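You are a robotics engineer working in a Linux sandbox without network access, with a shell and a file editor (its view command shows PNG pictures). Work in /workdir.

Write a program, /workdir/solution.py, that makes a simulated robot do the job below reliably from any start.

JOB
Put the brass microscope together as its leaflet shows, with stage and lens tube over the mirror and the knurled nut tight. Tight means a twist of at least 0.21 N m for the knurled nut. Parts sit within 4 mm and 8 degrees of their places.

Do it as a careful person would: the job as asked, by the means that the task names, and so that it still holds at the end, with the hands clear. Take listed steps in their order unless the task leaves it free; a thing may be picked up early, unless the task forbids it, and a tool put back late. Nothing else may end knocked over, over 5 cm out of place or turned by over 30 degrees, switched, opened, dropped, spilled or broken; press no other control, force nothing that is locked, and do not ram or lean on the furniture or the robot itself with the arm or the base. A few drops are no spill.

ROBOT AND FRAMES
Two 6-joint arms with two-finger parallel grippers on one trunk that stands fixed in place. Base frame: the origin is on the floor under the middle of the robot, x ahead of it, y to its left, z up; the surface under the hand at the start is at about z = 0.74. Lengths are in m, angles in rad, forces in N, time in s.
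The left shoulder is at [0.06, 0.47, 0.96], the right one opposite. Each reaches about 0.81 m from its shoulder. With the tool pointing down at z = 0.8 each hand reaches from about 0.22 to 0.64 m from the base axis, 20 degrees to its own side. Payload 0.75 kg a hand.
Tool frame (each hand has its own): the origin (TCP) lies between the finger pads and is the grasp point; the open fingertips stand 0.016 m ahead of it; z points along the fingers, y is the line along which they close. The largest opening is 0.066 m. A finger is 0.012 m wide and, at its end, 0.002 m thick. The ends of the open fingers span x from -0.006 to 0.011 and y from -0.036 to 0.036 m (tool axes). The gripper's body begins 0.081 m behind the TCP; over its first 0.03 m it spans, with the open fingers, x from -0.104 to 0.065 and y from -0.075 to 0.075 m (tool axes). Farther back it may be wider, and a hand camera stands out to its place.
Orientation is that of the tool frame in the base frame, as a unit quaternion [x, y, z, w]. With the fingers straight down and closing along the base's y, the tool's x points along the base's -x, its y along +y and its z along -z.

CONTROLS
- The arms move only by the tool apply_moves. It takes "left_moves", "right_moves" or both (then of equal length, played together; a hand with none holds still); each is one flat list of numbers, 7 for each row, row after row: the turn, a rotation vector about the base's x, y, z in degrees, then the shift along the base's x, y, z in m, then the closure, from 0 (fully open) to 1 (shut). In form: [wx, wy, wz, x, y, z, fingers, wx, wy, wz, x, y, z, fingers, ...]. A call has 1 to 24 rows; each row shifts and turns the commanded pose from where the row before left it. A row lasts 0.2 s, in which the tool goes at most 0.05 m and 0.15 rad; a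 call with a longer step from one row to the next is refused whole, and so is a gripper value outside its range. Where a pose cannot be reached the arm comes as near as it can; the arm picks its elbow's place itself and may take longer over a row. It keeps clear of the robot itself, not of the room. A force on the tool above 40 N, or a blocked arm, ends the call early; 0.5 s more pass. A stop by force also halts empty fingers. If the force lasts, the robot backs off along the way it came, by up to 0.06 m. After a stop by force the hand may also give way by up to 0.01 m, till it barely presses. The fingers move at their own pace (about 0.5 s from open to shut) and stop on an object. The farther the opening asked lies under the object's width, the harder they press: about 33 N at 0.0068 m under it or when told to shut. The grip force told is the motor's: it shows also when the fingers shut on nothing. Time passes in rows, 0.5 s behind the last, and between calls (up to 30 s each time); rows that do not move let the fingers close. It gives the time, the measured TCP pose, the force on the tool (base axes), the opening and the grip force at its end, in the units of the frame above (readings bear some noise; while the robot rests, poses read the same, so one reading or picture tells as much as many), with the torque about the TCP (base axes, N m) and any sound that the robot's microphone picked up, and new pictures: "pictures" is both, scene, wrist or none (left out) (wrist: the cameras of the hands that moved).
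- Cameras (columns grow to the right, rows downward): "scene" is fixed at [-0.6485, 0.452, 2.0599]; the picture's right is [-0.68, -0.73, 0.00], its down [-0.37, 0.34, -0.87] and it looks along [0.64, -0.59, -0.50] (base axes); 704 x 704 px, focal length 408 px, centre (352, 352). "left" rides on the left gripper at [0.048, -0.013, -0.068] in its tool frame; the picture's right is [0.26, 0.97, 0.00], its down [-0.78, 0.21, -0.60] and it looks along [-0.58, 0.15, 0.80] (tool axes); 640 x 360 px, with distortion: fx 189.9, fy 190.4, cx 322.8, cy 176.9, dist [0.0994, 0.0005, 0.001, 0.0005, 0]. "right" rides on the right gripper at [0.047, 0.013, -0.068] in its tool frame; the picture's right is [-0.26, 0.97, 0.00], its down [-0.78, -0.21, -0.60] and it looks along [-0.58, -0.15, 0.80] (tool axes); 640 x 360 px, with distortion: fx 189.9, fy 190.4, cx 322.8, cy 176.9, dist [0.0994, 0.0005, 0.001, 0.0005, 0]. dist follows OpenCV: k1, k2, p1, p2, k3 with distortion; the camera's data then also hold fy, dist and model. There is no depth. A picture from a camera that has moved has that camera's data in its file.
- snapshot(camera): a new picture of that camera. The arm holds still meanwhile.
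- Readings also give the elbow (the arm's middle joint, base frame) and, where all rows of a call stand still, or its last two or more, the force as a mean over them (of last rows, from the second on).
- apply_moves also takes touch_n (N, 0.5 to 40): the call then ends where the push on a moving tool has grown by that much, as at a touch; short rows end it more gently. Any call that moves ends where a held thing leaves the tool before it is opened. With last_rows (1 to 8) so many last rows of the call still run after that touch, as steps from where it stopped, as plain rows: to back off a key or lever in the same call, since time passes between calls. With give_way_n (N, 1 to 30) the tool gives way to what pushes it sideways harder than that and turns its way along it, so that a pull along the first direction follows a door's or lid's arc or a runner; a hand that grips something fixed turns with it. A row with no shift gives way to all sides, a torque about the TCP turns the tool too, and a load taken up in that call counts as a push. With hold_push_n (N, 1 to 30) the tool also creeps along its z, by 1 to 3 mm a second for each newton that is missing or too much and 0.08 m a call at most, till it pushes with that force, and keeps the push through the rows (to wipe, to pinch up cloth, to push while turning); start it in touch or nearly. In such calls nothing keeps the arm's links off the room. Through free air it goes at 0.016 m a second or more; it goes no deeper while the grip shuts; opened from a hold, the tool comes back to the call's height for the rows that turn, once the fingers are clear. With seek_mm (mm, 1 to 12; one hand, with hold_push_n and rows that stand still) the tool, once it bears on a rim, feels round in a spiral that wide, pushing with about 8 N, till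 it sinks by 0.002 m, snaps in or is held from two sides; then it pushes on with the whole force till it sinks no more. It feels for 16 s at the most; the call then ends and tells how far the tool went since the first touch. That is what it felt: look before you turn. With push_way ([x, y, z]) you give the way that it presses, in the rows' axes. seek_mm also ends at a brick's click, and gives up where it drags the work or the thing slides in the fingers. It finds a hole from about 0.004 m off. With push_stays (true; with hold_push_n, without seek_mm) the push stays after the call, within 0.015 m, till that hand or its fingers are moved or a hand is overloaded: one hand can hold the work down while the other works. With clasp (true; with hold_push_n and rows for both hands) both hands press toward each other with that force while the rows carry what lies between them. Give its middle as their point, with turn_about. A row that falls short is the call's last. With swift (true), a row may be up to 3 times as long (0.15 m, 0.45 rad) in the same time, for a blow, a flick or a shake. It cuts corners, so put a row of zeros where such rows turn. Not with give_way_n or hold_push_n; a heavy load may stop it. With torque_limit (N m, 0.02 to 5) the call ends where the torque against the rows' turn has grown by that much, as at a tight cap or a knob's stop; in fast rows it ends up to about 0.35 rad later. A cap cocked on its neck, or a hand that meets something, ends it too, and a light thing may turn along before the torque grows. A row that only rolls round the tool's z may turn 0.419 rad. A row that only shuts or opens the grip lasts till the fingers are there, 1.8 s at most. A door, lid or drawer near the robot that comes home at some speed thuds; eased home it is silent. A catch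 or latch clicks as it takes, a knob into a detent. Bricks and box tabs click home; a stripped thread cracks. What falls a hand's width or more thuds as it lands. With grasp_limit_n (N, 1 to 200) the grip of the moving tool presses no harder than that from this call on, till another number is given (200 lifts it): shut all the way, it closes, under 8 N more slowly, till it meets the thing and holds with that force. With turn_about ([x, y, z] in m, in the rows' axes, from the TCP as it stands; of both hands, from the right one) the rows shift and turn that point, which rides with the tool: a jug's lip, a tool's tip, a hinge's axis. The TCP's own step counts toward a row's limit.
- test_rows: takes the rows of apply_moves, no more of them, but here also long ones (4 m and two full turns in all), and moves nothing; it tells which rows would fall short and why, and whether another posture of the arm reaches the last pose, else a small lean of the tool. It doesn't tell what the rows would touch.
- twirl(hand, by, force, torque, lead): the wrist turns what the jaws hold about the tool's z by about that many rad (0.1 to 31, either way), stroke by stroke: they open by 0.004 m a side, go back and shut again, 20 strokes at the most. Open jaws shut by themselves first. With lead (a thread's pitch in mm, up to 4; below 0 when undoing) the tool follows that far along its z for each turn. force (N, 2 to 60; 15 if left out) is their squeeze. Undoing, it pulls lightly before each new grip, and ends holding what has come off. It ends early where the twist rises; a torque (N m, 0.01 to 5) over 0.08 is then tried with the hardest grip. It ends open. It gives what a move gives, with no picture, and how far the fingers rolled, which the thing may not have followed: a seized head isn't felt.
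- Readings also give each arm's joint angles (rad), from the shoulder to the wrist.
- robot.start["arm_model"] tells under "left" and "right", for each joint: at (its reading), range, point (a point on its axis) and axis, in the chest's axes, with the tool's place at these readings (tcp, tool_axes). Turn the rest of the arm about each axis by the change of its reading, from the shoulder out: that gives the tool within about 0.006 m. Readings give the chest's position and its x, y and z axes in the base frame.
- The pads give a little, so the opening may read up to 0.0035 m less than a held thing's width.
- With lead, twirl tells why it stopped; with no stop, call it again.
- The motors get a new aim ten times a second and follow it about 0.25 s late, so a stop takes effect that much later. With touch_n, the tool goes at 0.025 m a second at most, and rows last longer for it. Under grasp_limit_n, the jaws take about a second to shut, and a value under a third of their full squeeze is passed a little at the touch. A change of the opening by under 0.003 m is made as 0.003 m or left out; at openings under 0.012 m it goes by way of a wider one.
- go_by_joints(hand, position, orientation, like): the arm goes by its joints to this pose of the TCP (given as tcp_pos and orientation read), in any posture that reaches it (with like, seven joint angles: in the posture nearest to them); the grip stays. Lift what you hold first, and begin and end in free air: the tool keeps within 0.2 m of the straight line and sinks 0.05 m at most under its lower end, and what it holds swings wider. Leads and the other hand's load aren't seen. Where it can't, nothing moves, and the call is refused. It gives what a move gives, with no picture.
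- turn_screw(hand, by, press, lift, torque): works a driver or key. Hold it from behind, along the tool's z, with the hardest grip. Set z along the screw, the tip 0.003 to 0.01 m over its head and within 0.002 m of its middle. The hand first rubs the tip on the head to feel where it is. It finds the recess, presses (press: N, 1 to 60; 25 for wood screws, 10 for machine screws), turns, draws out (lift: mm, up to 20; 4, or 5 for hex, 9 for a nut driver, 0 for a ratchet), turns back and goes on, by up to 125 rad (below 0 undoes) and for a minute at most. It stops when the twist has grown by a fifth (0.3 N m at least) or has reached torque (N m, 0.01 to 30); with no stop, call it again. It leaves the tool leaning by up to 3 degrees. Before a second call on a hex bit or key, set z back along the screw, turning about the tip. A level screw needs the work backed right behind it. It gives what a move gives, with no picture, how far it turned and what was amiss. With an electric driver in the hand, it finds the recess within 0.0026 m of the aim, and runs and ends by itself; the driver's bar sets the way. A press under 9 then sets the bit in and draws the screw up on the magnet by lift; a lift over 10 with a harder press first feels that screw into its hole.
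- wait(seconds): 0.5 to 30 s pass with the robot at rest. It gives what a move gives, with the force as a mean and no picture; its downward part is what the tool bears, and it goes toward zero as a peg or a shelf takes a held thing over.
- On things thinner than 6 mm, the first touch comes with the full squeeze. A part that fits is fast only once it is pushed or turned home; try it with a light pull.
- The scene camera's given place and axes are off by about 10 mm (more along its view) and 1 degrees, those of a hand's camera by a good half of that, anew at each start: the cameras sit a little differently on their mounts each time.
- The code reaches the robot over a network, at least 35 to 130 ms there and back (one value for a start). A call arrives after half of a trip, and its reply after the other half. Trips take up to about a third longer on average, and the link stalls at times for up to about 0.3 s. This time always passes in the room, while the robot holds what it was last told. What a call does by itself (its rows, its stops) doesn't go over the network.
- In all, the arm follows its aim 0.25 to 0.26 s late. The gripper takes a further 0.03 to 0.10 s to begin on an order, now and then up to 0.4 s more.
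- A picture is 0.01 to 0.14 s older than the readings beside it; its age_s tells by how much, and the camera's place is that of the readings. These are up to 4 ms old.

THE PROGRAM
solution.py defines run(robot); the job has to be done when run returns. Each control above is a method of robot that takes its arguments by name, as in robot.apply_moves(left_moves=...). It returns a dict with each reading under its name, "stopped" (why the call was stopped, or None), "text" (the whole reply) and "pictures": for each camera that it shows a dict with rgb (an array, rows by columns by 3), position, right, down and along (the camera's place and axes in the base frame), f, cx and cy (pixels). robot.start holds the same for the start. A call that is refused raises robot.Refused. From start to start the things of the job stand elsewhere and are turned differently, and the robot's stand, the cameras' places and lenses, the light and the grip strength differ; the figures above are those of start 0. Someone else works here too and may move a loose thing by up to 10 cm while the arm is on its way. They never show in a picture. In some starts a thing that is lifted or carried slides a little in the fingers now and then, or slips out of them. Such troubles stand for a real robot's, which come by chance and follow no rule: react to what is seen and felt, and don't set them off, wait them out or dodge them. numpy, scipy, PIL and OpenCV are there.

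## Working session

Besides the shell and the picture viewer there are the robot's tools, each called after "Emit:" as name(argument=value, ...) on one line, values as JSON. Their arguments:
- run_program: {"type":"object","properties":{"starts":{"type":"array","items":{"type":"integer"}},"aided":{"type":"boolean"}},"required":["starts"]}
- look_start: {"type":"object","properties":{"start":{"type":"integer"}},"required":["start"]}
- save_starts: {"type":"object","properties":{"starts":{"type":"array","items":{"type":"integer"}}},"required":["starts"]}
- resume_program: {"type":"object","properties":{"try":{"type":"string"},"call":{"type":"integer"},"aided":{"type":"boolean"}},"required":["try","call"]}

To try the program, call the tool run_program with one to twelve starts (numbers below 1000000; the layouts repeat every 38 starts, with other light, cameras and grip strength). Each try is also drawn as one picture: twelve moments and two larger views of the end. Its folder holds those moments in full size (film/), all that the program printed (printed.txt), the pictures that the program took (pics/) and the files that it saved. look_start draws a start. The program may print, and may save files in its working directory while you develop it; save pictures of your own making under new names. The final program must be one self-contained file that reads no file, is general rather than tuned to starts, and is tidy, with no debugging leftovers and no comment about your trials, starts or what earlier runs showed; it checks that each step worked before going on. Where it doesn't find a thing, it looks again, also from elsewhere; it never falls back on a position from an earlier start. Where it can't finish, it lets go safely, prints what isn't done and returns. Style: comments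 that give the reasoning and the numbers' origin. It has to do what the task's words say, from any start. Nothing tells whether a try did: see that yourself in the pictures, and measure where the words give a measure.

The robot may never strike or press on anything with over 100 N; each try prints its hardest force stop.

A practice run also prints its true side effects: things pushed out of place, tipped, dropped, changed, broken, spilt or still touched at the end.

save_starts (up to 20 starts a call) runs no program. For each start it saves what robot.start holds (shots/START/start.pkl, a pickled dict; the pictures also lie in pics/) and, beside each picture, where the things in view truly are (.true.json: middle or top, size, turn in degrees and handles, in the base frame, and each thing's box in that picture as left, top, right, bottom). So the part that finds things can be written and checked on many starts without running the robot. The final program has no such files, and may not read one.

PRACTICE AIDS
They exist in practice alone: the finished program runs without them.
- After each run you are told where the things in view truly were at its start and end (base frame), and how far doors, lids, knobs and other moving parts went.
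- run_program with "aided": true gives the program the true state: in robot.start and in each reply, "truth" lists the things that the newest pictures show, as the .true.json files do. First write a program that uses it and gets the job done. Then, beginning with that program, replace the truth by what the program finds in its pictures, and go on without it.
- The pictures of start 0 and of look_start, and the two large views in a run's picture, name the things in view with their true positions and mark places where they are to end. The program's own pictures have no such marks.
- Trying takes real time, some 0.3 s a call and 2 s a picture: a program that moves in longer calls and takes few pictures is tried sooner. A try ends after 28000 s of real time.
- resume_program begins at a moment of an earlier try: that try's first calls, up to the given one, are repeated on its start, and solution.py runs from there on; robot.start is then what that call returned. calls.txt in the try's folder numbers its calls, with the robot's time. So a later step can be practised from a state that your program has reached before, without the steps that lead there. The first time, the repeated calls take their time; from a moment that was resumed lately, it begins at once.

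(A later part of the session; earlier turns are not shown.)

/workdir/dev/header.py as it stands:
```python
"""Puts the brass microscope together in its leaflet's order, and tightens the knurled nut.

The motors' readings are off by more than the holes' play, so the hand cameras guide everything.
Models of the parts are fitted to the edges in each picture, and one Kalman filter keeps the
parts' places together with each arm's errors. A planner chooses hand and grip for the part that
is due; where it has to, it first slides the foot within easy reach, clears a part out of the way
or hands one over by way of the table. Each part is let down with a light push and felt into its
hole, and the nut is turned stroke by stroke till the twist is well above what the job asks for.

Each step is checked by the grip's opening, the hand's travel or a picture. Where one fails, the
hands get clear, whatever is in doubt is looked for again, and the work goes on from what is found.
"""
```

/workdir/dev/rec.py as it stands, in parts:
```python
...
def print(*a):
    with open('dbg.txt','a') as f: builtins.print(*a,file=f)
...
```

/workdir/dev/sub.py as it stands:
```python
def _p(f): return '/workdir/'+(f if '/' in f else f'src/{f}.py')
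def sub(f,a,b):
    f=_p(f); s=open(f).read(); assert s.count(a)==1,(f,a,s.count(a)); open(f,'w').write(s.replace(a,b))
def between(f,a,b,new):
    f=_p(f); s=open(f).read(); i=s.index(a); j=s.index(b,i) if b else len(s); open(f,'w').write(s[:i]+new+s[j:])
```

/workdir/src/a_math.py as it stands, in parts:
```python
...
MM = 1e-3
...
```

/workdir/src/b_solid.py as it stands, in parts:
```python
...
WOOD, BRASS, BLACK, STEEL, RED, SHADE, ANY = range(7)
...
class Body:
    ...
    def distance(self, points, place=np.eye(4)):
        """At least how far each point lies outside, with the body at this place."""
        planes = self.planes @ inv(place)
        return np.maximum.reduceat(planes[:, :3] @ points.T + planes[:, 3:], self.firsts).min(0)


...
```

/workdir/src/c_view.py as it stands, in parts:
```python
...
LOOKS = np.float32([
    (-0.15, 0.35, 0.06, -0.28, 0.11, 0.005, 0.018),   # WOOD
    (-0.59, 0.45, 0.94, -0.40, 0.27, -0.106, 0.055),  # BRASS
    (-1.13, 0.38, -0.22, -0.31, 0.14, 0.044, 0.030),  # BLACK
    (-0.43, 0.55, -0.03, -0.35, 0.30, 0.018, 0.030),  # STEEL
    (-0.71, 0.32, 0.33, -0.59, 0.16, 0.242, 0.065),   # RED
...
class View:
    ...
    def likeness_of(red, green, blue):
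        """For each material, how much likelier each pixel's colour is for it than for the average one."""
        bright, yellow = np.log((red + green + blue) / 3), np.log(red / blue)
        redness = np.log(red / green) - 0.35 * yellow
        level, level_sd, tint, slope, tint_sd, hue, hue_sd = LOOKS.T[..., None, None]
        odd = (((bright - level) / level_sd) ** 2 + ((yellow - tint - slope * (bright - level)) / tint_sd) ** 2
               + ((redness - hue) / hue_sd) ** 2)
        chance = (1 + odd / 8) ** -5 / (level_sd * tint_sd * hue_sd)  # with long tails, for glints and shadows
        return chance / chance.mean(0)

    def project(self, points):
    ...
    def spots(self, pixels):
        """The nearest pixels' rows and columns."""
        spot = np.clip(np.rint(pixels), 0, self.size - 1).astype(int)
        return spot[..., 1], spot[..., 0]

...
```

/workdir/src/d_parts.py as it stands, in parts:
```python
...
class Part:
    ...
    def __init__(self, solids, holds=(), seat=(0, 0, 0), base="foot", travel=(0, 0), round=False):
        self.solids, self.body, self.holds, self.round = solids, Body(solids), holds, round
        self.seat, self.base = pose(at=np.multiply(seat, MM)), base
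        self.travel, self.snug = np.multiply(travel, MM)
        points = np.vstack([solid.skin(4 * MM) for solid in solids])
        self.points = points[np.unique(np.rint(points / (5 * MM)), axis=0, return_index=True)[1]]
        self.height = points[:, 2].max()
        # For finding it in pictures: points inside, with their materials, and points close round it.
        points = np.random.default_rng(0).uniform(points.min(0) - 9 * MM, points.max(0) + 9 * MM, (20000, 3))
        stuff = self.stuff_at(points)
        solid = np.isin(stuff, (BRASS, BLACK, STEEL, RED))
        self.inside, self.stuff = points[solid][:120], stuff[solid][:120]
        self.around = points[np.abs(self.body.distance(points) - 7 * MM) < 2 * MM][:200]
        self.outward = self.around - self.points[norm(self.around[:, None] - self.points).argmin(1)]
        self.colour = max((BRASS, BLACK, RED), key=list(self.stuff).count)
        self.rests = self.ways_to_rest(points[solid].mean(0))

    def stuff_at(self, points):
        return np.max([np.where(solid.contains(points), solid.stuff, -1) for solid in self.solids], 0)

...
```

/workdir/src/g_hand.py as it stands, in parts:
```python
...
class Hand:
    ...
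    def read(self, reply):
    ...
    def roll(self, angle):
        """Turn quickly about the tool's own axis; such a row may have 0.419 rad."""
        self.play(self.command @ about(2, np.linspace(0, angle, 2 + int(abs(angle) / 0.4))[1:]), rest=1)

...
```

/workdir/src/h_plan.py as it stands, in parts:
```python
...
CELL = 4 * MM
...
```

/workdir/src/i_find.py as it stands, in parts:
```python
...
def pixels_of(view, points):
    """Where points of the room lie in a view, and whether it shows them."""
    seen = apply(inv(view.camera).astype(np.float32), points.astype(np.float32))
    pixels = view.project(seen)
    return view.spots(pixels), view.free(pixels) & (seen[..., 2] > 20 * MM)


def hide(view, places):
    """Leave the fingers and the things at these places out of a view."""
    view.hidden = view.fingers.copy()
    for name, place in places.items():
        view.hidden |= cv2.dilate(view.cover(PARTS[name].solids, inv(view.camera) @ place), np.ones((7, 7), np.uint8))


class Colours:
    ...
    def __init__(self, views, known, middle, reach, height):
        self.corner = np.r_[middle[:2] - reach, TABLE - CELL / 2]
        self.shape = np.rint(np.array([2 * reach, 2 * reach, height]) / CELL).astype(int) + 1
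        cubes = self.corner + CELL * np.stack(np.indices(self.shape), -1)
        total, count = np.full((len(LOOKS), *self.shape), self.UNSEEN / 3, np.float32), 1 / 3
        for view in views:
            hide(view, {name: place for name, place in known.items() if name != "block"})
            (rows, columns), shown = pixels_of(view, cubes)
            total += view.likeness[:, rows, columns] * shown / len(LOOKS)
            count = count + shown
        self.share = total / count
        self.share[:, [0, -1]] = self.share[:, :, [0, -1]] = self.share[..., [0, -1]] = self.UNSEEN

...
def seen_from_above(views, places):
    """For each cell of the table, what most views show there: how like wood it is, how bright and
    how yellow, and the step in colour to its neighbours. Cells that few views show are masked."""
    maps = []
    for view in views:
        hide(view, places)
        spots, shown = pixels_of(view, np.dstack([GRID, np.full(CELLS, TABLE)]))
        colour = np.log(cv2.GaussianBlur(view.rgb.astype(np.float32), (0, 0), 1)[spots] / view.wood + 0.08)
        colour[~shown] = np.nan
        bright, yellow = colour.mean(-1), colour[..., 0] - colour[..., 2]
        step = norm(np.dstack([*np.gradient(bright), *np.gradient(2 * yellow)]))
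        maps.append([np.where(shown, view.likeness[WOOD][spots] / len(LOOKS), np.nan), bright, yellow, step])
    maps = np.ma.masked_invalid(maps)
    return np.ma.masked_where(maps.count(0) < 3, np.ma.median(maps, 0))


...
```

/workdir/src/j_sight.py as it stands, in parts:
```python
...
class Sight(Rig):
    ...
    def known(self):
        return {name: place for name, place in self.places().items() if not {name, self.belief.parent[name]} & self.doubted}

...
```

View /workdir/runs/040_start6214/film.png

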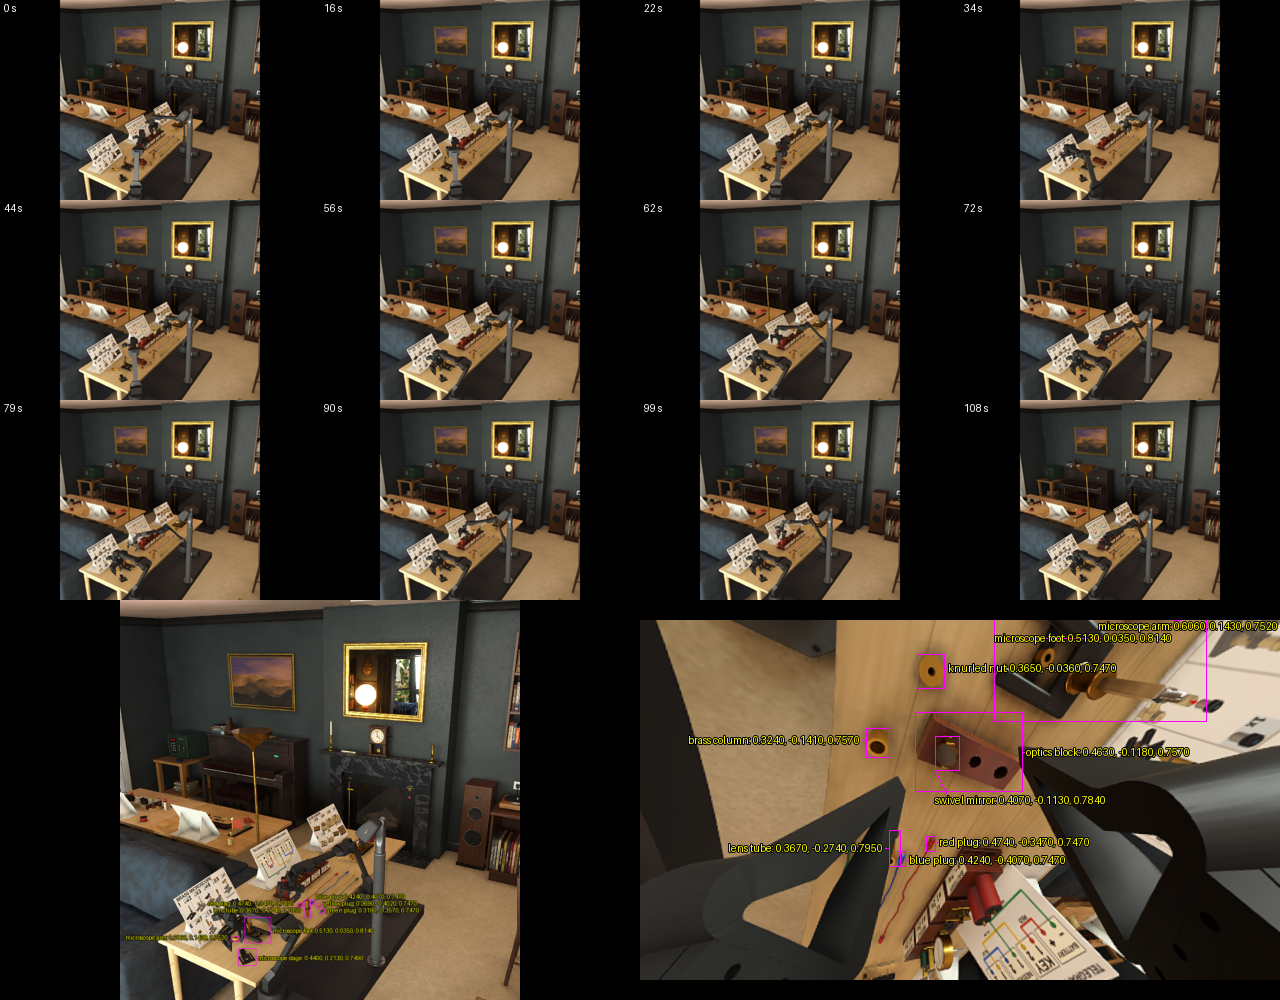

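```bash
cd /workdir; dmesg 2>/dev/null | tail -5; cat /sys/fs/cgroup/memory.max /sys/fs/cgroup/memory.events 2>/dev/null; ls -la --time-style=full-iso runs/040_start*/printed.txt | awk '{print $7,$9}'; cat dev/offline.py | head -60; sed -n 38,48p runs/040_start6481/calls.txt
```

```text
18:03:49.490682639 runs/040_start3827/printed.txt
18:04:07.510683399 runs/040_start4102/printed.txt
18:04:45.598685005 runs/040_start4339/printed.txt
18:03:34.842682021 runs/040_start4606/printed.txt
18:06:09.034688524 runs/040_start4875/printed.txt
18:03:31.074681862 runs/040_start5145/printed.txt
18:02:18.406678797 runs/040_start5413/printed.txt
18:03:55.250682881 runs/040_start5680/printed.txt
18:06:25.162689204 runs/040_start5947/printed.txt
17:41:36.796589017 runs/040_start6214/printed.txt
18:03:33.066681946 runs/040_start6481/printed.txt
18:02:27.734679190 runs/040_start6754/printed.txt
# replay the survey of logged runs through the detection
exec(open('/workdir/dev/env2.py').read())
import os
VERB=os.environ.get('V'); say=builtins.print
print=say if VERB else (lambda *a:None)
class Fake:
    def __init__(s,start): s.start=start
def truth_all(L):
    T={}
    for e in L:
        for t in e[2].get('truth',[]): T.setdefault(t['name'],t)
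    return T
def errors(job,T):
    P=job.places(); A={n:true_pose(n,T[TN[n]]) for n in P if TN[n] in T}; out=[]
    for n in A:
        c=shift({'foot':43.1,'stage':39.6,'arm':32.1}.get(n,0)*MM); d=difference(A[n]@c,P[n]@c)*U
        if n=='block': d[2]=abs(wrap(2*d[2]*DEG))/2/DEG
        out.append(f'{n[:3]} {d[3]:.0f},{d[4]:.0f}'+('' if PARTS[n].round else f',{d[2]:.0f}°'))
    return ' '.join(out)
def replay(run):
    L=load(run); job=Sight(Fake(L[0][2])); views=[]; ok=set(); t0=time.time(); tries=0
    for i,e in enumerate(L):
        if e[3] not in ('','survey') or len(views)>=16: break
        if i==0 or not e[2].get('pictures'): continue
        for h in job.hands.values(): h.read(e[2])
        for side,p in e[2]['pictures'].items():
            h=job.hands[side]; v=View(p); v.side,v.joints,v.gap=side,h.joints,round(h.gap/MM)
            if side not in ok:
                tries+=1
                if not job.spot_foot(v): continue
                ok.add(side)
            else: job.register(v)
            views.append(v)
    t1=time.time(); job.review(views); colours=Colours(views,job.known(),job.MIDDLE,0.44,0.07); t2=time.time()
    missing=job.search(views,colours,set(PARTS)-set(job.belief.things()),map_table(views,job.places())[0]); t3=time.time()
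    job.review(views); job.table,job.clutter=map_table(views,job.places())
    say(run,'tries',tries,'views',len(views),'missing',missing,errors(job,truth_all(L[:60])),f'{t1-t0:.0f} {t2-t1:.0f} {t3-t2:.0f} {time.time()-t3:.0f}s',flush=True)
    pickle.dump((job.places(),seen_from_above(views,job.places())),open(f'/tmp/above_{run}.pkl','wb'))
    pickle.dump((job.places(),job.table,job.clutter),open(f'/tmp/scene_{run}.pkl','wb'))
    return job,views
def draw(P,table,clutter,tag):
    im=np.zeros((*CELLS,3),np.uint8); im[table]=(90,140,170); H=np.zeros(CELLS); np.maximum.at(H,cells_of(clutter),clutter[:,2]-TABLE); H=cv2.dilate(H,np.ones((2,2)))
    im[H>0]=cv2.applyColorMap(np.uint8(H/0.27*255),cv2.COLORMAP_JET)[H>0]
    for n in P: im[cells_of(apply(P[n],PARTS[n].points))]=(255,255,255)
    im=np.ascontiguousarray(im[::-1,::-1]); cv2.putText(im,tag,(3,14),0,0.45,(0,255,255),1); return im
if __name__=='__main__':
    for run in sys.argv[1:]: replay(run)
38 97.9 s apply_moves
39 99.8 s apply_moves
40 100.6 s apply_moves
41 104.2 s apply_moves
42 105.0 s apply_moves
43 139.0 s apply_moves
44 144.0 s apply_moves
45 144.8 s apply_moves
46 145.9 s apply_moves
47 146.8 s apply_moves
48 147.8 s apply_moves
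```

```bash
cd /workdir; ls -laS runs/*/log.pkl | awk '{print $5,$9}' | head -40 | tr '\n' ' '; echo; ls runs/039_start43; ls dev/*.py | wc -l; ls shots | wc -l
```

```text
36684723 runs/006_start0/log.pkl 28881543 runs/021_start5/log.pkl 25531209 runs/037_start0/log.pkl 22553614 runs/021_start12/log.pkl 21238532 runs/035_start16/log.pkl 15522525 runs/021_start0/log.pkl 15517646 runs/023_start9/log.pkl 14832694 runs/021_start15/log.pkl 14829661 runs/021_start14/log.pkl 14825246 runs/021_start13/log.pkl 14822461 runs/021_start10/log.pkl 14820736 runs/021_start8/log.pkl 14820445 runs/021_start2/log.pkl 14813167 runs/021_start32/log.pkl 14812602 runs/021_start36/log.pkl 14776281 runs/036_start31/log.pkl 13581943 runs/031_start0/log.pkl 9275182 runs/014_start2/log.pkl 8939882 runs/034_start16/log.pkl 8426466 runs/030_start0/log.pkl 7147510 runs/005_start0/log.pkl 6294227 runs/018_start9/log.pkl 6294211 runs/017_start9/log.pkl 4459642 runs/011_start2/log.pkl 4459366 runs/011_start11/log.pkl 4403768 runs/011_start5/log.pkl 3950665 runs/012_start2/log.pkl 3901372 runs/012_start5/log.pkl 3571646 runs/022_start3/log.pkl 3571644 runs/022_start7/log.pkl 3571642 runs/022_start1/log.pkl 3571642 runs/022_start4/log.pkl 3571626 runs/022_start6/log.pkl 3571625 runs/022_start9/log.pkl 3046130 runs/010_start2/log.pkl 3045152 runs/010_start5/log.pkl 
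calls.txt
dbg.txt
film.png
fits.pkl
printed.txt
solution.py
states.pkl
55
40
```

Emit:
run_program(starts=[6214], aided=true)

```text
start 6214: the program ran to its end; ended at 1240 s after 850 calls; force stops 0; side effects: none; picture: runs/041_start6214/film.png
truly, at the start (base frame, m): swivel mirror middle [0.407, -0.113, 0.784], turned -80.0 degrees; microscope stage middle [0.44, 0.213, 0.749], turned -118.0 degrees; brass column middle [0.324, -0.141, 0.757], turned 41.0 degrees; microscope arm middle [0.606, 0.143, 0.752], turned 122.0 degrees; lens tube middle [0.367, -0.274, 0.795], turned 141.0 degrees; black eyepiece middle [0.649, -0.08, 0.756], turned 172.0 degrees; knurled nut middle [0.365, -0.036, 0.747], turned 162.0 degrees; green plug middle [0.319, -0.357, 0.747], turned 0.0 degrees; yellow plug middle [0.369, -0.402, 0.747], turned 0.0 degrees; red plug middle [0.474, -0.347, 0.747], turned 0.0 degrees; blue plug middle [0.424, -0.407, 0.747], turned 0.0 degrees; optics block middle [0.463, -0.118, 0.757], turned -95.0 degrees; microscope foot middle [0.513, 0.035, 0.814], turned -90.0 degrees
truly, at the end (base frame, m): swivel mirror middle [0.337, 0.056, 0.77], turned -91.0 degrees; microscope stage middle [0.357, 0.056, 0.813], turned -89.0 degrees; brass column middle [0.396, 0.057, 0.839], turned 121.0 degrees; microscope arm middle [0.365, 0.056, 0.868], turned -90.0 degrees; lens tube middle [0.337, 0.056, 0.879], turned -135.0 degrees; black eyepiece middle [0.337, 0.057, 0.931], turned -162.0 degrees; knurled nut middle [0.396, 0.057, 0.881], turned 56.0 degrees; green plug middle [0.319, -0.357, 0.747], turned 0.0 degrees; yellow plug middle [0.369, -0.402, 0.747], turned 0.0 degrees; blue plug middle [0.424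, -0.407, 0.747], turned 0.0 degrees; red plug middle [0.474, -0.347, 0.747], turned 0.0 degrees; telegraph set middle [0.622, -0.615, 0.813], turned -90.0 degrees
The microscope is put together; its nut held against 0.33 N m.
```

```bash
cd /workdir; export OMP_NUM_THREADS=1 OPENBLAS_NUM_THREADS=1; cmp solution.py dev/final_v1.py && echo same; diff -r src dev/src_v12 && echo srcsame; grep -n "likeness" src/*.py; for r in 021_start10 021_start36 021_start2; do python3 dev/mem.py $r | grep "set()\|{'[a-z]*'}"; done
```

```text
same
srcsame
src/c_view.py:31:        self.likeness = self.likeness_of(*(cv2.GaussianBlur(each, (0, 0), 0.7) + 0.08 for each in (red, green, blue)))
src/c_view.py:41:    def likeness_of(red, green, blue):
src/c_view.py:171:            likeness = np.roll(view.likeness[(stuff[:, None], *view.spots(line))], samples, 1)
src/c_view.py:172:            match = match * np.where(stuff[:, None] == ANY, 1, np.minimum(1, 2.5 * likeness + 0.15))
src/i_find.py:35:            total += view.likeness[:, rows, columns] * shown / len(LOOKS)
src/i_find.py:100:        maps.append([np.where(shown, view.likeness[WOOD][spots] / len(LOOKS), np.nan), bright, yellow, step])
src/i_find.py:144:        clear = clear + shown * (ndimage.minimum_filter(view.likeness[WOOD], 5)[spots] > 0.5 * len(LOOKS))
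set() foo -1,4,0° blo 0,3,0° mir 1,3,-0° sta -2,4,0° col -0,3 arm -2,5,1° nut -1,3 tub 1,4 eye -2,3 18447 22232
set() foo 5,2,1° blo 6,2,0° mir 7,1,1° sta 6,1,0° col 7,2 arm 4,2,0° nut 7,1 tub 7,1 eye 8,1 17284 37552
set() foo 1,-2,0° blo 3,-3,0° mir 3,-3,-0° sta 0,-2,0° col 1,-2 arm 0,-1,-0° nut 1,-3 tub 3,-4 eye 2,-2 20571 58842
```

```bash
cd /workdir; export OMP_NUM_THREADS=1 OPENBLAS_NUM_THREADS=1; python3 - <<'EOF'
exec(open('dev/sub.py').read())
sub('c_view',"        return chance / chance.mean(0)\n","        return np.float16(chance / chance.mean(0))  # many views are kept, so each has to be small\n")
sub('c_view',"likeness = np.roll(view.likeness[(stuff[:, None], *view.spots(line))], samples, 1)","likeness = np.roll(np.float32(view.likeness[(stuff[:, None], *view.spots(line))]), samples, 1)")
between('i_find',"        cubes = self.corner + CELL * np.stack(np.indices(self.shape), -1)\n","        self.share[:, [0, -1]] =","""        cubes = np.float32(self.corner) + CELL * np.stack(np.indices(self.shape, np.float32), -1)
        self.share = np.full((len(LOOKS), *self.shape), self.UNSEEN / 3, np.float32)
        count = np.full(self.shape, 1 / 3, np.float32)
        for view in views:
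            hide(view, {name: place for name, place in known.items() if name != "block"})
            shares = view.likeness / np.float32([len(LOOKS)])
            # A slab at a time, to keep the memory small.
            for part in (slice(first, first + 16) for first in range(0, len(cubes), 16)):
                (rows, columns), shown = pixels_of(view, cubes[part])
                self.share[:, part] += shares[:, rows, columns] * shown
                count[part] += shown
        self.share /= count
""")
sub('i_find',"maps = np.ma.masked_invalid(maps)","maps = np.ma.masked_invalid(np.float32(maps))")
sub('i_find',"ndimage.minimum_filter(view.likeness[WOOD], 5)","ndimage.minimum_filter(np.float32(view.likeness[WOOD]), 5)")
sub('d_parts',"""        stuff = self.stuff_at(points)
""","""        stuff, away = (np.concatenate([test(some) for some in np.split(points, 20)])
                       for test in (self.stuff_at, self.body.distance))
""")
sub('d_parts',"points[np.abs(self.body.distance(points) - 7 * MM) < 2 * MM]","points[np.abs(away - 7 * MM) < 2 * MM]")
EOF
sed -n 19,45p src/i_find.py; python3 dev/mem.py 021_start10
```

```text
class Colours:
    """For each material and each little cube above the table, the share of the views that show its colour there.

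    Inside a thing all views agree on its colour; beside it most see past it. Known things are left out."""
    UNSEEN = 0.3

    def __init__(self, views, known, middle, reach, height):
        self.corner = np.r_[middle[:2] - reach, TABLE - CELL / 2]
        self.shape = np.rint(np.array([2 * reach, 2 * reach, height]) / CELL).astype(int) + 1
        cubes = np.float32(self.corner) + CELL * np.stack(np.indices(self.shape, np.float32), -1)
        self.share = np.full((len(LOOKS), *self.shape), self.UNSEEN / 3, np.float32)
        count = np.full(self.shape, 1 / 3, np.float32)
        for view in views:
            hide(view, {name: place for name, place in known.items() if name != "block"})
            shares = view.likeness / np.float32([len(LOOKS)])
            # A slab at a time, to keep the memory small.
            for part in (slice(first, first + 16) for first in range(0, len(cubes), 16)):
                (rows, columns), shown = pixels_of(view, cubes[part])
                self.share[:, part] += shares[:, rows, columns] * shown
                count[part] += shown
        self.share /= count
        self.share[:, [0, -1]] = self.share[:, :, [0, -1]] = self.share[..., [0, -1]] = self.UNSEEN

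    def at(self, stuff, places, points):
        cubes = (points @ places[:, :3, :3].swapaxes(1, 2) + places[:, None, :3, 3] - self.corner) / CELL
libs {'VmHWM': 78, 'VmRSS': 78, 'RssAnon': 36}
import {'VmHWM': 103, 'VmRSS': 92, 'RssAnon': 47}
log {'VmHWM': 103, 'VmRSS': 103, 'RssAnon': 57}
views 16 {'VmHWM': 247, 'VmRSS': 227, 'RssAnon': 178}
review {'VmHWM': 256, 'VmRSS': 224, 'RssAnon': 175} 0.7s
colours {'VmHWM': 260, 'VmRSS': 260, 'RssAnon': 210} 1.5s
map {'VmHWM': 314, 'VmRSS': 276, 'RssAnon': 225} 0.5s
search {'VmHWM': 276, 'VmRSS': 276, 'RssAnon': 225} 19.4s
map2 {'VmHWM': 315, 'VmRSS': 250, 'RssAnon': 200} 3.5s
set() foo -1,4,0° blo 0,3,0° mir 1,3,-0° sta -2,4,0° col -0,3 arm -2,5,1° nut -1,3 tub 1,4 eye -2,3 18424 22250
freed {'VmHWM': 250, 'VmRSS': 225, 'RssAnon': 175} 0.0s
plan_foot {'VmHWM': 225, 'VmRSS': 225, 'RssAnon': 175} 6.5s
plan mirror {'VmHWM': 225, 'VmRSS': 225, 'RssAnon': 175} 0.4s
plan stage {'VmHWM': 225, 'VmRSS': 225, 'RssAnon': 175} 1.0s
plan column {'VmHWM': 225, 'VmRSS': 225, 'RssAnon': 175} 0.3s
plan arm {'VmHWM': 225, 'VmRSS': 225, 'RssAnon': 175} 2.6s
plan nut {'VmHWM': 225, 'VmRSS': 225, 'RssAnon': 175} 0.3s
plan tube {'VmHWM': 225, 'VmRSS': 225, 'RssAnon': 175} 0.6s
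plan eyepiece {'VmHWM': 225, 'VmRSS': 225, 'RssAnon': 175} 0.4s
```

```bash
cd /workdir; export OMP_NUM_THREADS=1 OPENBLAS_NUM_THREADS=1; for r in 021_start36 021_start2; do python3 dev/mem.py $r | grep "set()\|{'[a-z]*'}\|^map\|^search"; done; sh dev/final.sh; cp solution.py dev/final_v2.py; cp -r src dev/src_v13; python3 -c "print([l+38*(300+i*11) for i,l in enumerate((29,30,31,32,33,34,37,20,0,1,2,3))])"; free -m
```

```text
map {'VmHWM': 315, 'VmRSS': 272, 'RssAnon': 222} 0.5s
search {'VmHWM': 273, 'VmRSS': 273, 'RssAnon': 222} 18.9s
map2 {'VmHWM': 311, 'VmRSS': 253, 'RssAnon': 203} 3.2s
set() foo 5,2,1° blo 6,2,0° mir 7,1,1° sta 6,1,0° col 7,2 arm 3,2,0° nut 7,1 tub 7,1 eye 8,1 17283 37772
map {'VmHWM': 310, 'VmRSS': 272, 'RssAnon': 221} 0.5s
search {'VmHWM': 275, 'VmRSS': 275, 'RssAnon': 225} 18.6s
map2 {'VmHWM': 314, 'VmRSS': 246, 'RssAnon': 196} 3.4s
set() foo 1,-2,0° blo 3,-2,0° mir 3,-3,-0° sta 0,-2,0° col 1,-2 arm 0,-1,-0° nut 1,-3 tub 3,-4 eye 2,-2 20554 58808
2561 solution.py
used once: ['run']
undefined: []
attributes never read: []
longest lines [126, 126, 126, 126, 127] 0
[11429, 11848, 12267, 12686, 13105, 13524, 13945, 14346, 14744, 15163, 15582, 16001]
               total        used        free      shared  buff/cache   available
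Mem:            3984         389        3442          13         375        3595
Swap:              0           0           0
```

Emit:
run_program(starts=[11429,11848,12267,12686,13105,13524,13945,14346,14744,15163,15582,16001])

```text
start 11429: the program ran to its end; ended at 1136 s after 788 calls; force stops 0; side effects: none; picture: runs/042_start11429/film.png
truly, at the start (base frame, m): swivel mirror middle [0.483, -0.086, 0.784], turned -77.0 degrees; microscope stage middle [0.367, 0.279, 0.749], turned 155.0 degrees; brass column middle [0.632, -0.165, 0.757], turned -153.0 degrees; microscope arm middle [0.532, 0.298, 0.752], turned -89.0 degrees; lens tube middle [0.325, -0.086, 0.795], turned 59.0 degrees; black eyepiece middle [0.424, -0.199, 0.756], turned 46.0 degrees; knurled nut middle [0.312, 0.022, 0.747], turned -177.0 degrees; red plug middle [0.424, -0.297, 0.747], turned 0.0 degrees; green plug middle [0.269, -0.307, 0.747], turned 0.0 degrees; microscope foot middle [0.463, 0.085, 0.814], turned -90.0 degrees; blue plug middle [0.374, -0.357, 0.747], turned 0.0 degrees; yellow plug middle [0.319, -0.352, 0.747], turned 0.0 degrees; optics block middle [0.539, -0.088, 0.757], turned -92.0 degrees
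truly, at the end (base frame, m): swivel mirror middle [0.389, 0.073, 0.77], turned -72.0 degrees; microscope stage middle [0.408, 0.079, 0.813], turned -73.0 degrees; brass column middle [0.446, 0.09, 0.839], turned -77.0 degrees; microscope arm middle [0.416, 0.081, 0.868], turned -73.0 degrees; lens tube middle [0.389, 0.074, 0.879], turned 81.0 degrees; black eyepiece middle [0.389, 0.074, 0.931], turned 6.0 degrees; knurled nut middle [0.446, 0.091, 0.881], turned 152.0 degrees; yellow plug middle [0.319, -0.352, 0.747], turned 0.0 degrees; blue plug middle [0.374, -0.357, 0.747], turned 0.0 degrees; green plug middle [0.269, -0.307, 0.747], turned 0.0 degrees; red plug middle [0.424, -0.297, 0.747], turned 0.0 degrees; telegraph set middle [0.572, -0.565, 0.813], turned -90.0 degrees
A step failed: the stage slipped out of the fingers.
The microscope is put together; its nut held against 0.33 N m.

start 11848: the program ran to its end; ended at 1266 s after 858 calls; force stops 0; side effects: none; picture: runs/042_start11848/film.png
truly, at the start (base frame, m): swivel mirror middle [0.476, 0.01, 0.784], turned -76.0 degrees; microscope stage middle [0.308, 0.283, 0.749], turned 3.0 degrees; brass column middle [0.279, 0.042, 0.757], turned 76.0 degrees; microscope arm middle [0.479, 0.313, 0.752], turned 57.0 degrees; lens tube middle [0.601, 0.285, 0.795], turned -73.0 degrees; black eyepiece middle [0.548, 0.063, 0.756], turned -88.0 degrees; knurled nut middle [0.604, -0.075, 0.747], turned -160.0 degrees; microscope foot middle [0.463, 0.185, 0.814], turned -90.0 degrees; green plug middle [0.269, -0.207, 0.747], turned 0.0 degrees; yellow plug middle [0.319, -0.252, 0.747], turned 0.0 degrees; red plug middle [0.424, -0.197, 0.747], turned 0.0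 degrees; blue plug middle [0.374, -0.257, 0.747], turned 0.0 degrees; microscope leaflet middle [0.747, 0.216, 0.873], turned -88.0 degrees; optics block middle [0.532, 0.009, 0.757], turned -91.0 degrees
truly, at the end (base frame, m): swivel mirror middle [0.445, 0.185, 0.77], turned -88.0 degrees; microscope stage middle [0.465, 0.185, 0.813], turned -90.0 degrees; brass column middle [0.504, 0.186, 0.839], turned 98.0 degrees; microscope arm middle [0.473, 0.185, 0.868], turned -90.0 degrees; lens tube middle [0.445, 0.185, 0.879], turned 46.0 degrees; black eyepiece middle [0.445, 0.185, 0.931], turned -84.0 degrees; knurled nut middle [0.505, 0.186, 0.881], turned -119.0 degrees; yellow plug middle [0.319, -0.252, 0.747], turned 0.0 degrees; blue plug middle [0.374, -0.257, 0.747], turned 0.0 degrees; green plug middle [0.269, -0.207, 0.747], turned 0.0 degrees; telegraph set middle [0.572, -0.465, 0.813], turned -90.0 degrees; red plug middle [0.424, -0.197, 0.747], turned 0.0 degrees; microscope foot middle [0.462, 0.186, 0.814], turned -89.0 degrees
A step failed: the nut isn't where it was.
A step failed: the eyepiece slipped out of the fingers.
The microscope is put together; its nut held against 0.33 N m.

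start 12267: the program ran to its end; ended at 1218 s after 848 calls; force stops 0; side effects: none; picture: runs/042_start12267/film.png
truly, at the start (base frame, m): swivel mirror middle [0.424, -0.188, 0.784], turned -71.0 degrees; microscope stage middle [0.442, 0.176, 0.749], turned -157.0 degrees; brass column middle [0.274, -0.191, 0.757], turned 12.0 degrees; microscope arm middle [0.6, 0.181, 0.752], turned -66.0 degrees; lens tube middle [0.529, -0.057, 0.795], turned -67.0 degrees; black eyepiece middle [0.433, -0.081, 0.756], turned 32.0 degrees; knurled nut middle [0.36, -0.05, 0.747], turned 3.0 degrees; microscope foot middle [0.463, 0.035, 0.814], turned -90.0 degrees; optics block middle [0.48, -0.183, 0.757], turned -86.0 degrees; red plug middle [0.424, -0.347, 0.747], turned 0.0 degrees; green plug middle [0.269, -0.357, 0.747], turned 0.0 degrees; yellow plug middle [0.319, -0.402, 0.747], turned 0.0 degrees; blue plug middle [0.374, -0.407, 0.747], turned 0.0 degrees; microscope leaflet middle [0.731, -0.088, 0.873], turned -84.0 degrees
truly, at the end (base frame, m): swivel mirror middle [0.325, 0.039, 0.77], turned -90.0 degrees; microscope stage middle [0.345, 0.04, 0.813], turned -89.0 degrees; brass column middle [0.385, 0.04, 0.839], turned -21.0 degrees; microscope arm middle [0.354, 0.039, 0.868], turned -90.0 degrees; lens tube middle [0.325, 0.039, 0.879], turned -57.0 degrees; black eyepiece middle [0.325, 0.039, 0.931], turned 47.0 degrees; knurled nut middle [0.385, 0.04, 0.881], turned -46.0 degrees; yellow plug middle [0.319, -0.402, 0.747], turned 0.0 degrees; green plug middle [0.269, -0.357, 0.747], turned 0.0 degrees; blue plug middle [0.374, -0.407, 0.747], turned 0.0 degrees; red plug middle [0.424, -0.347, 0.747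], turned 0.0 degrees; telegraph set middle [0.572, -0.615, 0.813], turned -90.0 degrees; optics block middle [0.48, -0.183, 0.757], turned -86.0 degrees
A step failed: the column slipped out of the fingers.
The microscope is put together; its nut held against 0.32 N m.

start 12686: the program ran to its end; ended at 2224 s after 1781 calls; force stops 0; side effects: none; picture: runs/042_start12686/film.png
truly, at the start (base frame, m): swivel mirror middle [0.449, -0.12, 0.784], turned -56.0 degrees; microscope stage middle [0.703, 0.198, 0.749], turned -143.0 degrees; brass column middle [0.426, -0.225, 0.757], turned 118.0 degrees; microscope arm middle [0.563, 0.16, 0.752], turned -22.0 degrees; lens tube middle [0.412, 0.004, 0.795], turned 69.0 degrees; black eyepiece middle [0.666, -0.102, 0.756], turned -66.0 degrees; knurled nut middle [0.458, 0.161, 0.747], turned -120.0 degrees; microscope foot middle [0.563, 0.035, 0.814], turned -90.0 degrees; optics block middle [0.502, -0.102, 0.757], turned -71.0 degrees; green plug middle [0.369, -0.357, 0.747], turned 0.0 degrees
truly, at the end (base frame, m): swivel mirror middle [0.386, 0.082, 0.77], turned -88.0 degrees; microscope stage middle [0.406, 0.083, 0.813], turned -86.0 degrees; brass column middle [0.445, 0.085, 0.839], turned 118.0 degrees; microscope arm middle [0.414, 0.083, 0.868], turned -86.0 degrees; lens tube middle [0.386, 0.081, 0.879], turned 81.0 degrees; black eyepiece middle [0.386, 0.082, 0.931], turned -88.0 degrees; knurled nut middle [0.446, 0.086, 0.881], turned 55.0 degrees; green plug middle [0.369, -0.357, 0.747], turned 0.0 degrees; yellow plug middle [0.419, -0.402, 0.747], turned 0.0 degrees; blue plug middle [0.474, -0.407, 0.747], turned 0.0 degrees; red plug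 middle [0.524, -0.347, 0.747], turned 0.0 degrees
A step failed: the arm no longer shows where it was.
A step failed: the nut doesn't get tight.
A step failed: the fingers didn't get round the nut.
The microscope is put together; its nut held against 0.34 N m.

start 13105: the program ran to its end; ended at 1228 s after 879 calls; force stops 0; side effects: none; picture: runs/042_start13105/film.png
truly, at the start (base frame, m): swivel mirror middle [0.501, -0.151, 0.784], turned -79.0 degrees; microscope stage middle [0.308, 0.008, 0.749], turned -168.0 degrees; brass column middle [0.362, 0.099, 0.757], turned 154.0 degrees; microscope arm middle [0.499, 0.157, 0.752], turned -124.0 degrees; lens tube middle [0.333, -0.258, 0.795], turned 50.0 degrees; black eyepiece middle [0.56, -0.082, 0.756], turned 145.0 degrees; knurled nut middle [0.495, -0.063, 0.747], turned 5.0 degrees; red plug middle [0.424, -0.347, 0.747], turned 0.0 degrees; blue plug middle [0.374, -0.407, 0.747], turned 0.0 degrees; yellow plug middle [0.319, -0.402, 0.747], turned 0.0 degrees; microscope foot middle [0.463, 0.035, 0.814], turned -90.0 degrees; green plug middle [0.269, -0.357, 0.747], turned 0.0 degrees; optics block middle [0.557, -0.155, 0.757], turned -94.0 degrees; telegraph set middle [0.572, -0.615, 0.813], turned -90.0 degrees
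truly, at the end (base frame, m): swivel mirror middle [0.318, -0.032, 0.77], turned -101.0 degrees; microscope stage middle [0.337, -0.036, 0.813], turned -101.0 degrees; brass column middle [0.377, -0.043, 0.839], turned 131.0 degrees; microscope arm middle [0.345, -0.037, 0.868], turned -101.0 degrees; lens tube middle [0.318, -0.032, 0.879], turned 74.0 degrees; black eyepiece middle [0.318, -0.032, 0.931], turned 165.0 degrees; knurled nut middle [0.377, -0.043, 0.881], turned -2.0 degrees; yellow plug middle [0.319, -0.402, 0.747], turned 0.0 degrees; green plug middle [0.269, -0.357, 0.747], turned 0.0 degrees; blue plug middle [0.374, -0.407, 0.747], turned 0.0 degrees; red plug middle [0.424, -0.347, 0.747], turned 0.0 degrees; telegraph set middle [0.572, -0.615, 0.813], turned -90.0 degrees
A step failed: the nut slipped out of the fingers.
The microscope is put together; its nut held against 0.36 N m.

start 13524: the program ran to its end; ended at 1228 s after 841 calls; force stops 0; side effects: none; picture: runs/042_start13524/film.png
truly, at the start (base frame, m): swivel mirror middle [0.401, -0.082, 0.784], turned -73.0 degrees; microscope stage middle [0.456, 0.318, 0.749], turned -174.0 degrees; brass column middle [0.398, 0.002, 0.757], turned 139.0 degrees; microscope arm middle [0.31, 0.081, 0.752], turned 27.0 degrees; lens tube middle [0.287, -0.084, 0.795], turned 110.0 degrees; black eyepiece middle [0.604, 0.03, 0.756], turned 6.0 degrees; knurled nut middle [0.328, 0.202, 0.747], turned -30.0 degrees; microscope foot middle [0.463, 0.135, 0.814], turned -90.0 degrees; optics block middle [0.457, -0.08, 0.757], turned -88.0 degrees; red plug middle [0.424, -0.247, 0.747], turned 0.0 degrees; green plug middle [0.269, -0.257, 0.747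], turned 0.0 degrees; yellow plug middle [0.319, -0.302, 0.747], turned 0.0 degrees; blue plug middle [0.374, -0.307, 0.747], turned 0.0 degrees; microscope leaflet middle [0.741, 0.129, 0.873], turned -93.0 degrees
truly, at the end (base frame, m): swivel mirror middle [0.446, 0.137, 0.77], turned -88.0 degrees; microscope stage middle [0.467, 0.138, 0.813], turned -89.0 degrees; brass column middle [0.506, 0.138, 0.839], turned 174.0 degrees; microscope arm middle [0.475, 0.138, 0.868], turned -89.0 degrees; lens tube middle [0.446, 0.137, 0.879], turned 131.0 degrees; black eyepiece middle [0.447, 0.137, 0.931], turned 61.0 degrees; knurled nut middle [0.506, 0.138, 0.881], turned 27.0 degrees; yellow plug middle [0.319, -0.302, 0.747], turned 0.0 degrees; blue plug middle [0.374, -0.307, 0.747], turned 0.0 degrees; green plug middle [0.269, -0.257, 0.747], turned 0.0 degrees; red plug middle [0.424, -0.247, 0.747], turned 0.0 degrees; telegraph set middle [0.572, -0.515, 0.813], turned -90.0 degrees
A step failed: the column slipped out of the fingers.
The microscope is put together; its nut held against 0.35 N m.

start 13945: the program ran to its end; ended at 1285 s after 842 calls; force stops 0; side effects: none; picture: runs/042_start13945/film.png
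truly, at the start (base frame, m): swivel mirror middle [0.581, -0.084, 0.784], turned -100.0 degrees; microscope stage middle [0.399, 0.303, 0.749], turned -60.0 degrees; brass column middle [0.349, -0.182, 0.757], turned 143.0 degrees; microscope arm middle [0.659, 0.16, 0.752], turned -115.0 degrees; lens tube middle [0.343, 0.043, 0.795], turned -138.0 degrees; black eyepiece middle [0.539, 0.206, 0.756], turned 35.0 degrees; knurled nut middle [0.364, -0.057, 0.747], turned 121.0 degrees; green plug middle [0.319, -0.307, 0.747], turned 0.0 degrees; red plug middle [0.474, -0.297, 0.747], turned 0.0 degrees; yellow plug middle [0.369, -0.352, 0.747], turned 0.0 degrees; blue plug middle [0.424, -0.357, 0.747], turned 0.0 degrees; optics block middle [0.631, -0.108, 0.757], turned -115.0 degrees; microscope foot middle [0.513, 0.085, 0.814], turned -90.0 degrees
truly, at the end (base frame, m): swivel mirror middle [0.409, 0.082, 0.77], turned -65.0 degrees; microscope stage middle [0.427, 0.091, 0.813], turned -65.0 degrees; brass column middle [0.463, 0.108, 0.839], turned 79.0 degrees; microscope arm middle [0.435, 0.094, 0.868], turned -65.0 degrees; lens tube middle [0.41, 0.082, 0.879], turned -109.0 degrees; black eyepiece middle [0.41, 0.082, 0.931], turned 25.0 degrees; knurled nut middle [0.463, 0.108, 0.881], turned 136.0 degrees; yellow plug middle [0.369, -0.352, 0.747], turned 0.0 degrees; green plug middle [0.319, -0.307, 0.747], turned 0.0 degrees; blue plug middle [0.424, -0.357, 0.747], turned 0.0 degrees; red plug middle [0.474, -0.297, 0.747], turned 0.0 degrees; telegraph set middle [0.622, -0.565, 0.813], turned -90.0 degrees
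The microscope is put together; its nut held against 0.35 N m.

start 14346: the program ran to its end; ended at 1263 s after 845 calls; force stops 0; side effects: none; picture: runs/042_start14346/film.png
truly, at the start (base frame, m): swivel mirror middle [0.408, -0.113, 0.784], turned -80.0 degrees; microscope stage middle [0.44, 0.213, 0.749], turned -118.0 degrees; brass column middle [0.324, -0.141, 0.757], turned 41.0 degrees; microscope arm middle [0.606, 0.143, 0.752], turned 122.0 degrees; lens tube middle [0.367, -0.274, 0.795], turned 141.0 degrees; black eyepiece middle [0.649, -0.08, 0.756], turned 172.0 degrees; knurled nut middle [0.365, -0.036, 0.747], turned 162.0 degrees; microscope foot middle [0.513, 0.035, 0.814], turned -90.0 degrees; green plug middle [0.319, -0.357, 0.747], turned 0.0 degrees; optics block middle [0.463, -0.118, 0.757], turned -95.0 degrees; yellow plug middle [0.369, -0.402, 0.747], turned 0.0 degrees; blue plug middle [0.424, -0.407, 0.747], turned 0.0 degrees; red plug middle [0.474, -0.347, 0.747], turned 0.0 degrees
truly, at the end (base frame, m): swivel mirror middle [0.336, 0.053, 0.77], turned -88.0 degrees; microscope stage middle [0.356, 0.055, 0.813], turned -88.0 degrees; brass column middle [0.395, 0.055, 0.839], turned 132.0 degrees; microscope arm middle [0.364, 0.054, 0.868], turned -88.0 degrees; lens tube middle [0.336, 0.054, 0.879], turned -129.0 degrees; black eyepiece middle [0.336, 0.054, 0.931], turned -154.0 degrees; knurled nut middle [0.396, 0.056, 0.881], turned 117.0 degrees; green plug middle [0.319, -0.357, 0.747], turned 0.0 degrees; yellow plug middle [0.369, -0.402, 0.747], turned 0.0 degrees; blue plug middle [0.424, -0.407, 0.747], turned 0.0 degrees; red plug middle [0.474, -0.347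, 0.747], turned 0.0 degrees; telegraph set middle [0.622, -0.615, 0.813], turned -90.0 degrees
A step failed: the stage isn't where it was.
The microscope is put together; its nut held against 0.33 N m.

start 14744: the program ran to its end; ended at 1275 s after 897 calls; force stops 0; side effects: none; picture: runs/042_start14744/film.png
truly, at the start (base frame, m): swivel mirror middle [0.505, -0.017, 0.784], turned -84.0 degrees; microscope stage middle [0.403, 0.297, 0.749], turned -45.0 degrees; brass column middle [0.401, 0.186, 0.757], turned 155.0 degrees; microscope arm middle [0.365, 0.096, 0.752], turned -6.0 degrees; lens tube middle [0.621, 0.058, 0.795], turned -2.0 degrees; black eyepiece middle [0.352, -0.136, 0.756], turned 139.0 degrees; knurled nut middle [0.463, -0.111, 0.747], turned -24.0 degrees; green plug middle [0.319, -0.257, 0.747], turned 0.0 degrees; yellow plug middle [0.369, -0.302, 0.747], turned 0.0 degrees; microscope foot middle [0.513, 0.135, 0.814], turned -90.0 degrees; red plug middle [0.474, -0.247, 0.747], turned 0.0 degrees; blue plug middle [0.424, -0.307, 0.747], turned 0.0 degrees; optics block middle [0.56, -0.026, 0.757], turned -99.0 degrees
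truly, at the end (base frame, m): swivel mirror middle [0.481, 0.194, 0.77], turned -75.0 degrees; microscope stage middle [0.501, 0.198, 0.813], turned -75.0 degrees; brass column middle [0.539, 0.208, 0.839], turned 140.0 degrees; microscope arm middle [0.509, 0.2, 0.868], turned -75.0 degrees; lens tube middle [0.482, 0.193, 0.879], turned 83.0 degrees; black eyepiece middle [0.481, 0.193, 0.931], turned 179.0 degrees; knurled nut middle [0.539, 0.209, 0.881], turned 45.0 degrees; yellow plug middle [0.369, -0.302, 0.747], turned 0.0 degrees; green plug middle [0.319, -0.257, 0.747], turned 0.0 degrees; red plug middle [0.474, -0.247, 0.747], turned 0.0 degrees; telegraph set middle [0.622, -0.515, 0.813], turned -90.0 degrees; microscope foot middle [0.498, 0.198, 0.814], turned -75.0 degrees
A step failed: the stage slipped out of the fingers.
A step failed: the nut has tipped between the pads.
A step failed: the nut isn't where it was.
The microscope is put together; its nut held against 0.33 N m.

start 15163: the program ran to its end; ended at 1124 s after 778 calls; force stops 0; side effects: none; picture: runs/042_start15163/film.png
truly, at the start (base frame, m): swivel mirror middle [0.472, -0.093, 0.784], turned -96.0 degrees; microscope stage middle [0.316, 0.234, 0.749], turned 80.0 degrees; brass column middle [0.279, -0.148, 0.757], turned -2.0 degrees; microscope arm middle [0.509, 0.226, 0.752], turned -89.0 degrees; lens tube middle [0.261, 0.117, 0.795], turned 111.0 degrees; black eyepiece middle [0.312, -0.224, 0.756], turned -130.0 degrees; knurled nut middle [0.334, -0.007, 0.747], turned 139.0 degrees; microscope foot middle [0.463, 0.085, 0.814], turned -90.0 degrees; green plug middle [0.269, -0.307, 0.747], turned 0.0 degrees; yellow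 plug middle [0.319, -0.352, 0.747], turned 0.0 degrees; red plug middle [0.424, -0.297, 0.747], turned 0.0 degrees; optics block middle [0.524, -0.113, 0.757], turned -111.0 degrees; blue plug middle [0.374, -0.357, 0.747], turned 0.0 degrees
truly, at the end (base frame, m): swivel mirror middle [0.376, 0.1, 0.77], turned -64.0 degrees; microscope stage middle [0.394, 0.108, 0.813], turned -67.0 degrees; brass column middle [0.431, 0.124, 0.839], turned 48.0 degrees; microscope arm middle [0.402, 0.111, 0.868], turned -67.0 degrees; lens tube middle [0.376, 0.1, 0.879], turned 118.0 degrees; black eyepiece middle [0.376, 0.1, 0.931], turned -51.0 degrees; knurled nut middle [0.431, 0.124, 0.881], turned 82.0 degrees; yellow plug middle [0.319, -0.352, 0.747], turned 0.0 degrees; blue plug middle [0.374, -0.357, 0.747], turned 0.0 degrees; green plug middle [0.269, -0.307, 0.747], turned 0.0 degrees; red plug middle [0.424, -0.297, 0.747], turned 0.0 degrees; telegraph set middle [0.572, -0.565, 0.813], turned -90.0 degrees
The microscope is put together; its nut held against 0.32 N m.

start 15582: the program ran to its end; ended at 1151 s after 820 calls; force stops 0; side effects: none; picture: runs/042_start15582/film.png
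truly, at the start (base frame, m): swivel mirror middle [0.43, -0.136, 0.784], turned -57.0 degrees; microscope stage middle [0.355, 0.299, 0.749], turned 134.0 degrees; brass column middle [0.398, 0.198, 0.757], turned -122.0 degrees; microscope arm middle [0.476, 0.268, 0.752], turned -146.0 degrees; lens tube middle [0.323, -0.162, 0.795], turned 64.0 degrees; black eyepiece middle [0.498, -0.006, 0.756], turned -49.0 degrees; knurled nut middle [0.26, 0.086, 0.747], turned -38.0 degrees; microscope foot middle [0.413, 0.085, 0.814], turned -90.0 degrees; optics block middle [0.483, -0.119, 0.757], turned -72.0 degrees; red plug middle [0.374, -0.297, 0.747], turned 0.0 degrees; green plug middle [0.219, -0.307, 0.747], turned 0.0 degrees; blue plug middle [0.324, -0.357, 0.747], turned 0.0 degrees; yellow plug middle [0.269, -0.352, 0.747], turned 0.0 degrees; microscope leaflet middle [0.711, 0.052, 0.873], turned -97.0 degrees
truly, at the end (base frame, m): swivel mirror middle [0.347, 0.072, 0.77], turned -88.0 degrees; microscope stage middle [0.367, 0.072, 0.813], turned -87.0 degrees; brass column middle [0.406, 0.074, 0.839], turned -139.0 degrees; microscope arm middle [0.375, 0.073, 0.868], turned -88.0 degrees; lens tube middle [0.347, 0.071, 0.879], turned 28.0 degrees; black eyepiece middle [0.347, 0.071, 0.931], turned -30.0 degrees; knurled nut middle [0.406, 0.074, 0.881], turned -57.0 degrees; yellow plug middle [0.269, -0.352, 0.747], turned 0.0 degrees; blue plug middle [0.324, -0.357, 0.747], turned 0.0 degrees; green plug middle [0.219, -0.307, 0.747], turned 0.0 degrees; red plug middle [0.374, -0.297, 0.747], turned 0.0 degrees; telegraph set middle [0.522, -0.565, 0.813], turned -90.0 degrees
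The microscope is put together; its nut held against 0.34 N m.

start 16001: the program ran to its end; ended at 1164 s after 817 calls; force stops 0; side effects: none; picture: runs/042_start16001/film.png
truly, at the start (base frame, m): swivel mirror middle [0.358, -0.083, 0.784], turned -56.0 degrees; microscope stage middle [0.436, 0.293, 0.749], turned 122.0 degrees; brass column middle [0.291, 0.135, 0.757], turned 97.0 degrees; microscope arm middle [0.553, 0.169, 0.752], turned 162.0 degrees; lens tube middle [0.279, -0.079, 0.795], turned -109.0 degrees; black eyepiece middle [0.282, 0.034, 0.756], turned -7.0 degrees; knurled nut middle [0.511, 0.075, 0.747], turned -1.0 degrees; microscope foot middle [0.413, 0.135, 0.814], turned -90.0 degrees; optics block middle [0.411, -0.065, 0.757], turned -71.0 degrees; green plug middle [0.219, -0.257, 0.747], turned 0.0 degrees; red plug middle [0.374, -0.247, 0.747], turned 0.0 degrees; yellow plug middle [0.269, -0.302, 0.747], turned 0.0 degrees; blue plug middle [0.324, -0.307, 0.747], turned 0.0 degrees; microscope leaflet middle [0.726, 0.034, 0.873], turned -97.0 degrees
truly, at the end (base frame, m): swivel mirror middle [0.395, 0.136, 0.77], turned -88.0 degrees; microscope stage middle [0.415, 0.136, 0.813], turned -89.0 degrees; brass column middle [0.454, 0.136, 0.839], turned 115.0 degrees; microscope arm middle [0.423, 0.136, 0.868], turned -90.0 degrees; lens tube middle [0.395, 0.136, 0.879], turned -82.0 degrees; black eyepiece middle [0.394, 0.136, 0.931], turned 13.0 degrees; knurled nut middle [0.455, 0.136, 0.881], turned -145.0 degrees; yellow plug middle [0.269, -0.302, 0.747], turned 0.0 degrees; blue plug middle [0.324, -0.307, 0.747], turned 0.0 degrees; green plug middle [0.219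, -0.257, 0.747], turned 0.0 degrees; telegraph set middle [0.522, -0.515, 0.813], turned -90.0 degrees; red plug middle [0.374, -0.247, 0.747], turned 0.0 degrees; microscope foot middle [0.412, 0.136, 0.814], turned -89.0 degrees
The microscope is put together; its nut held against 0.37 N m.
```

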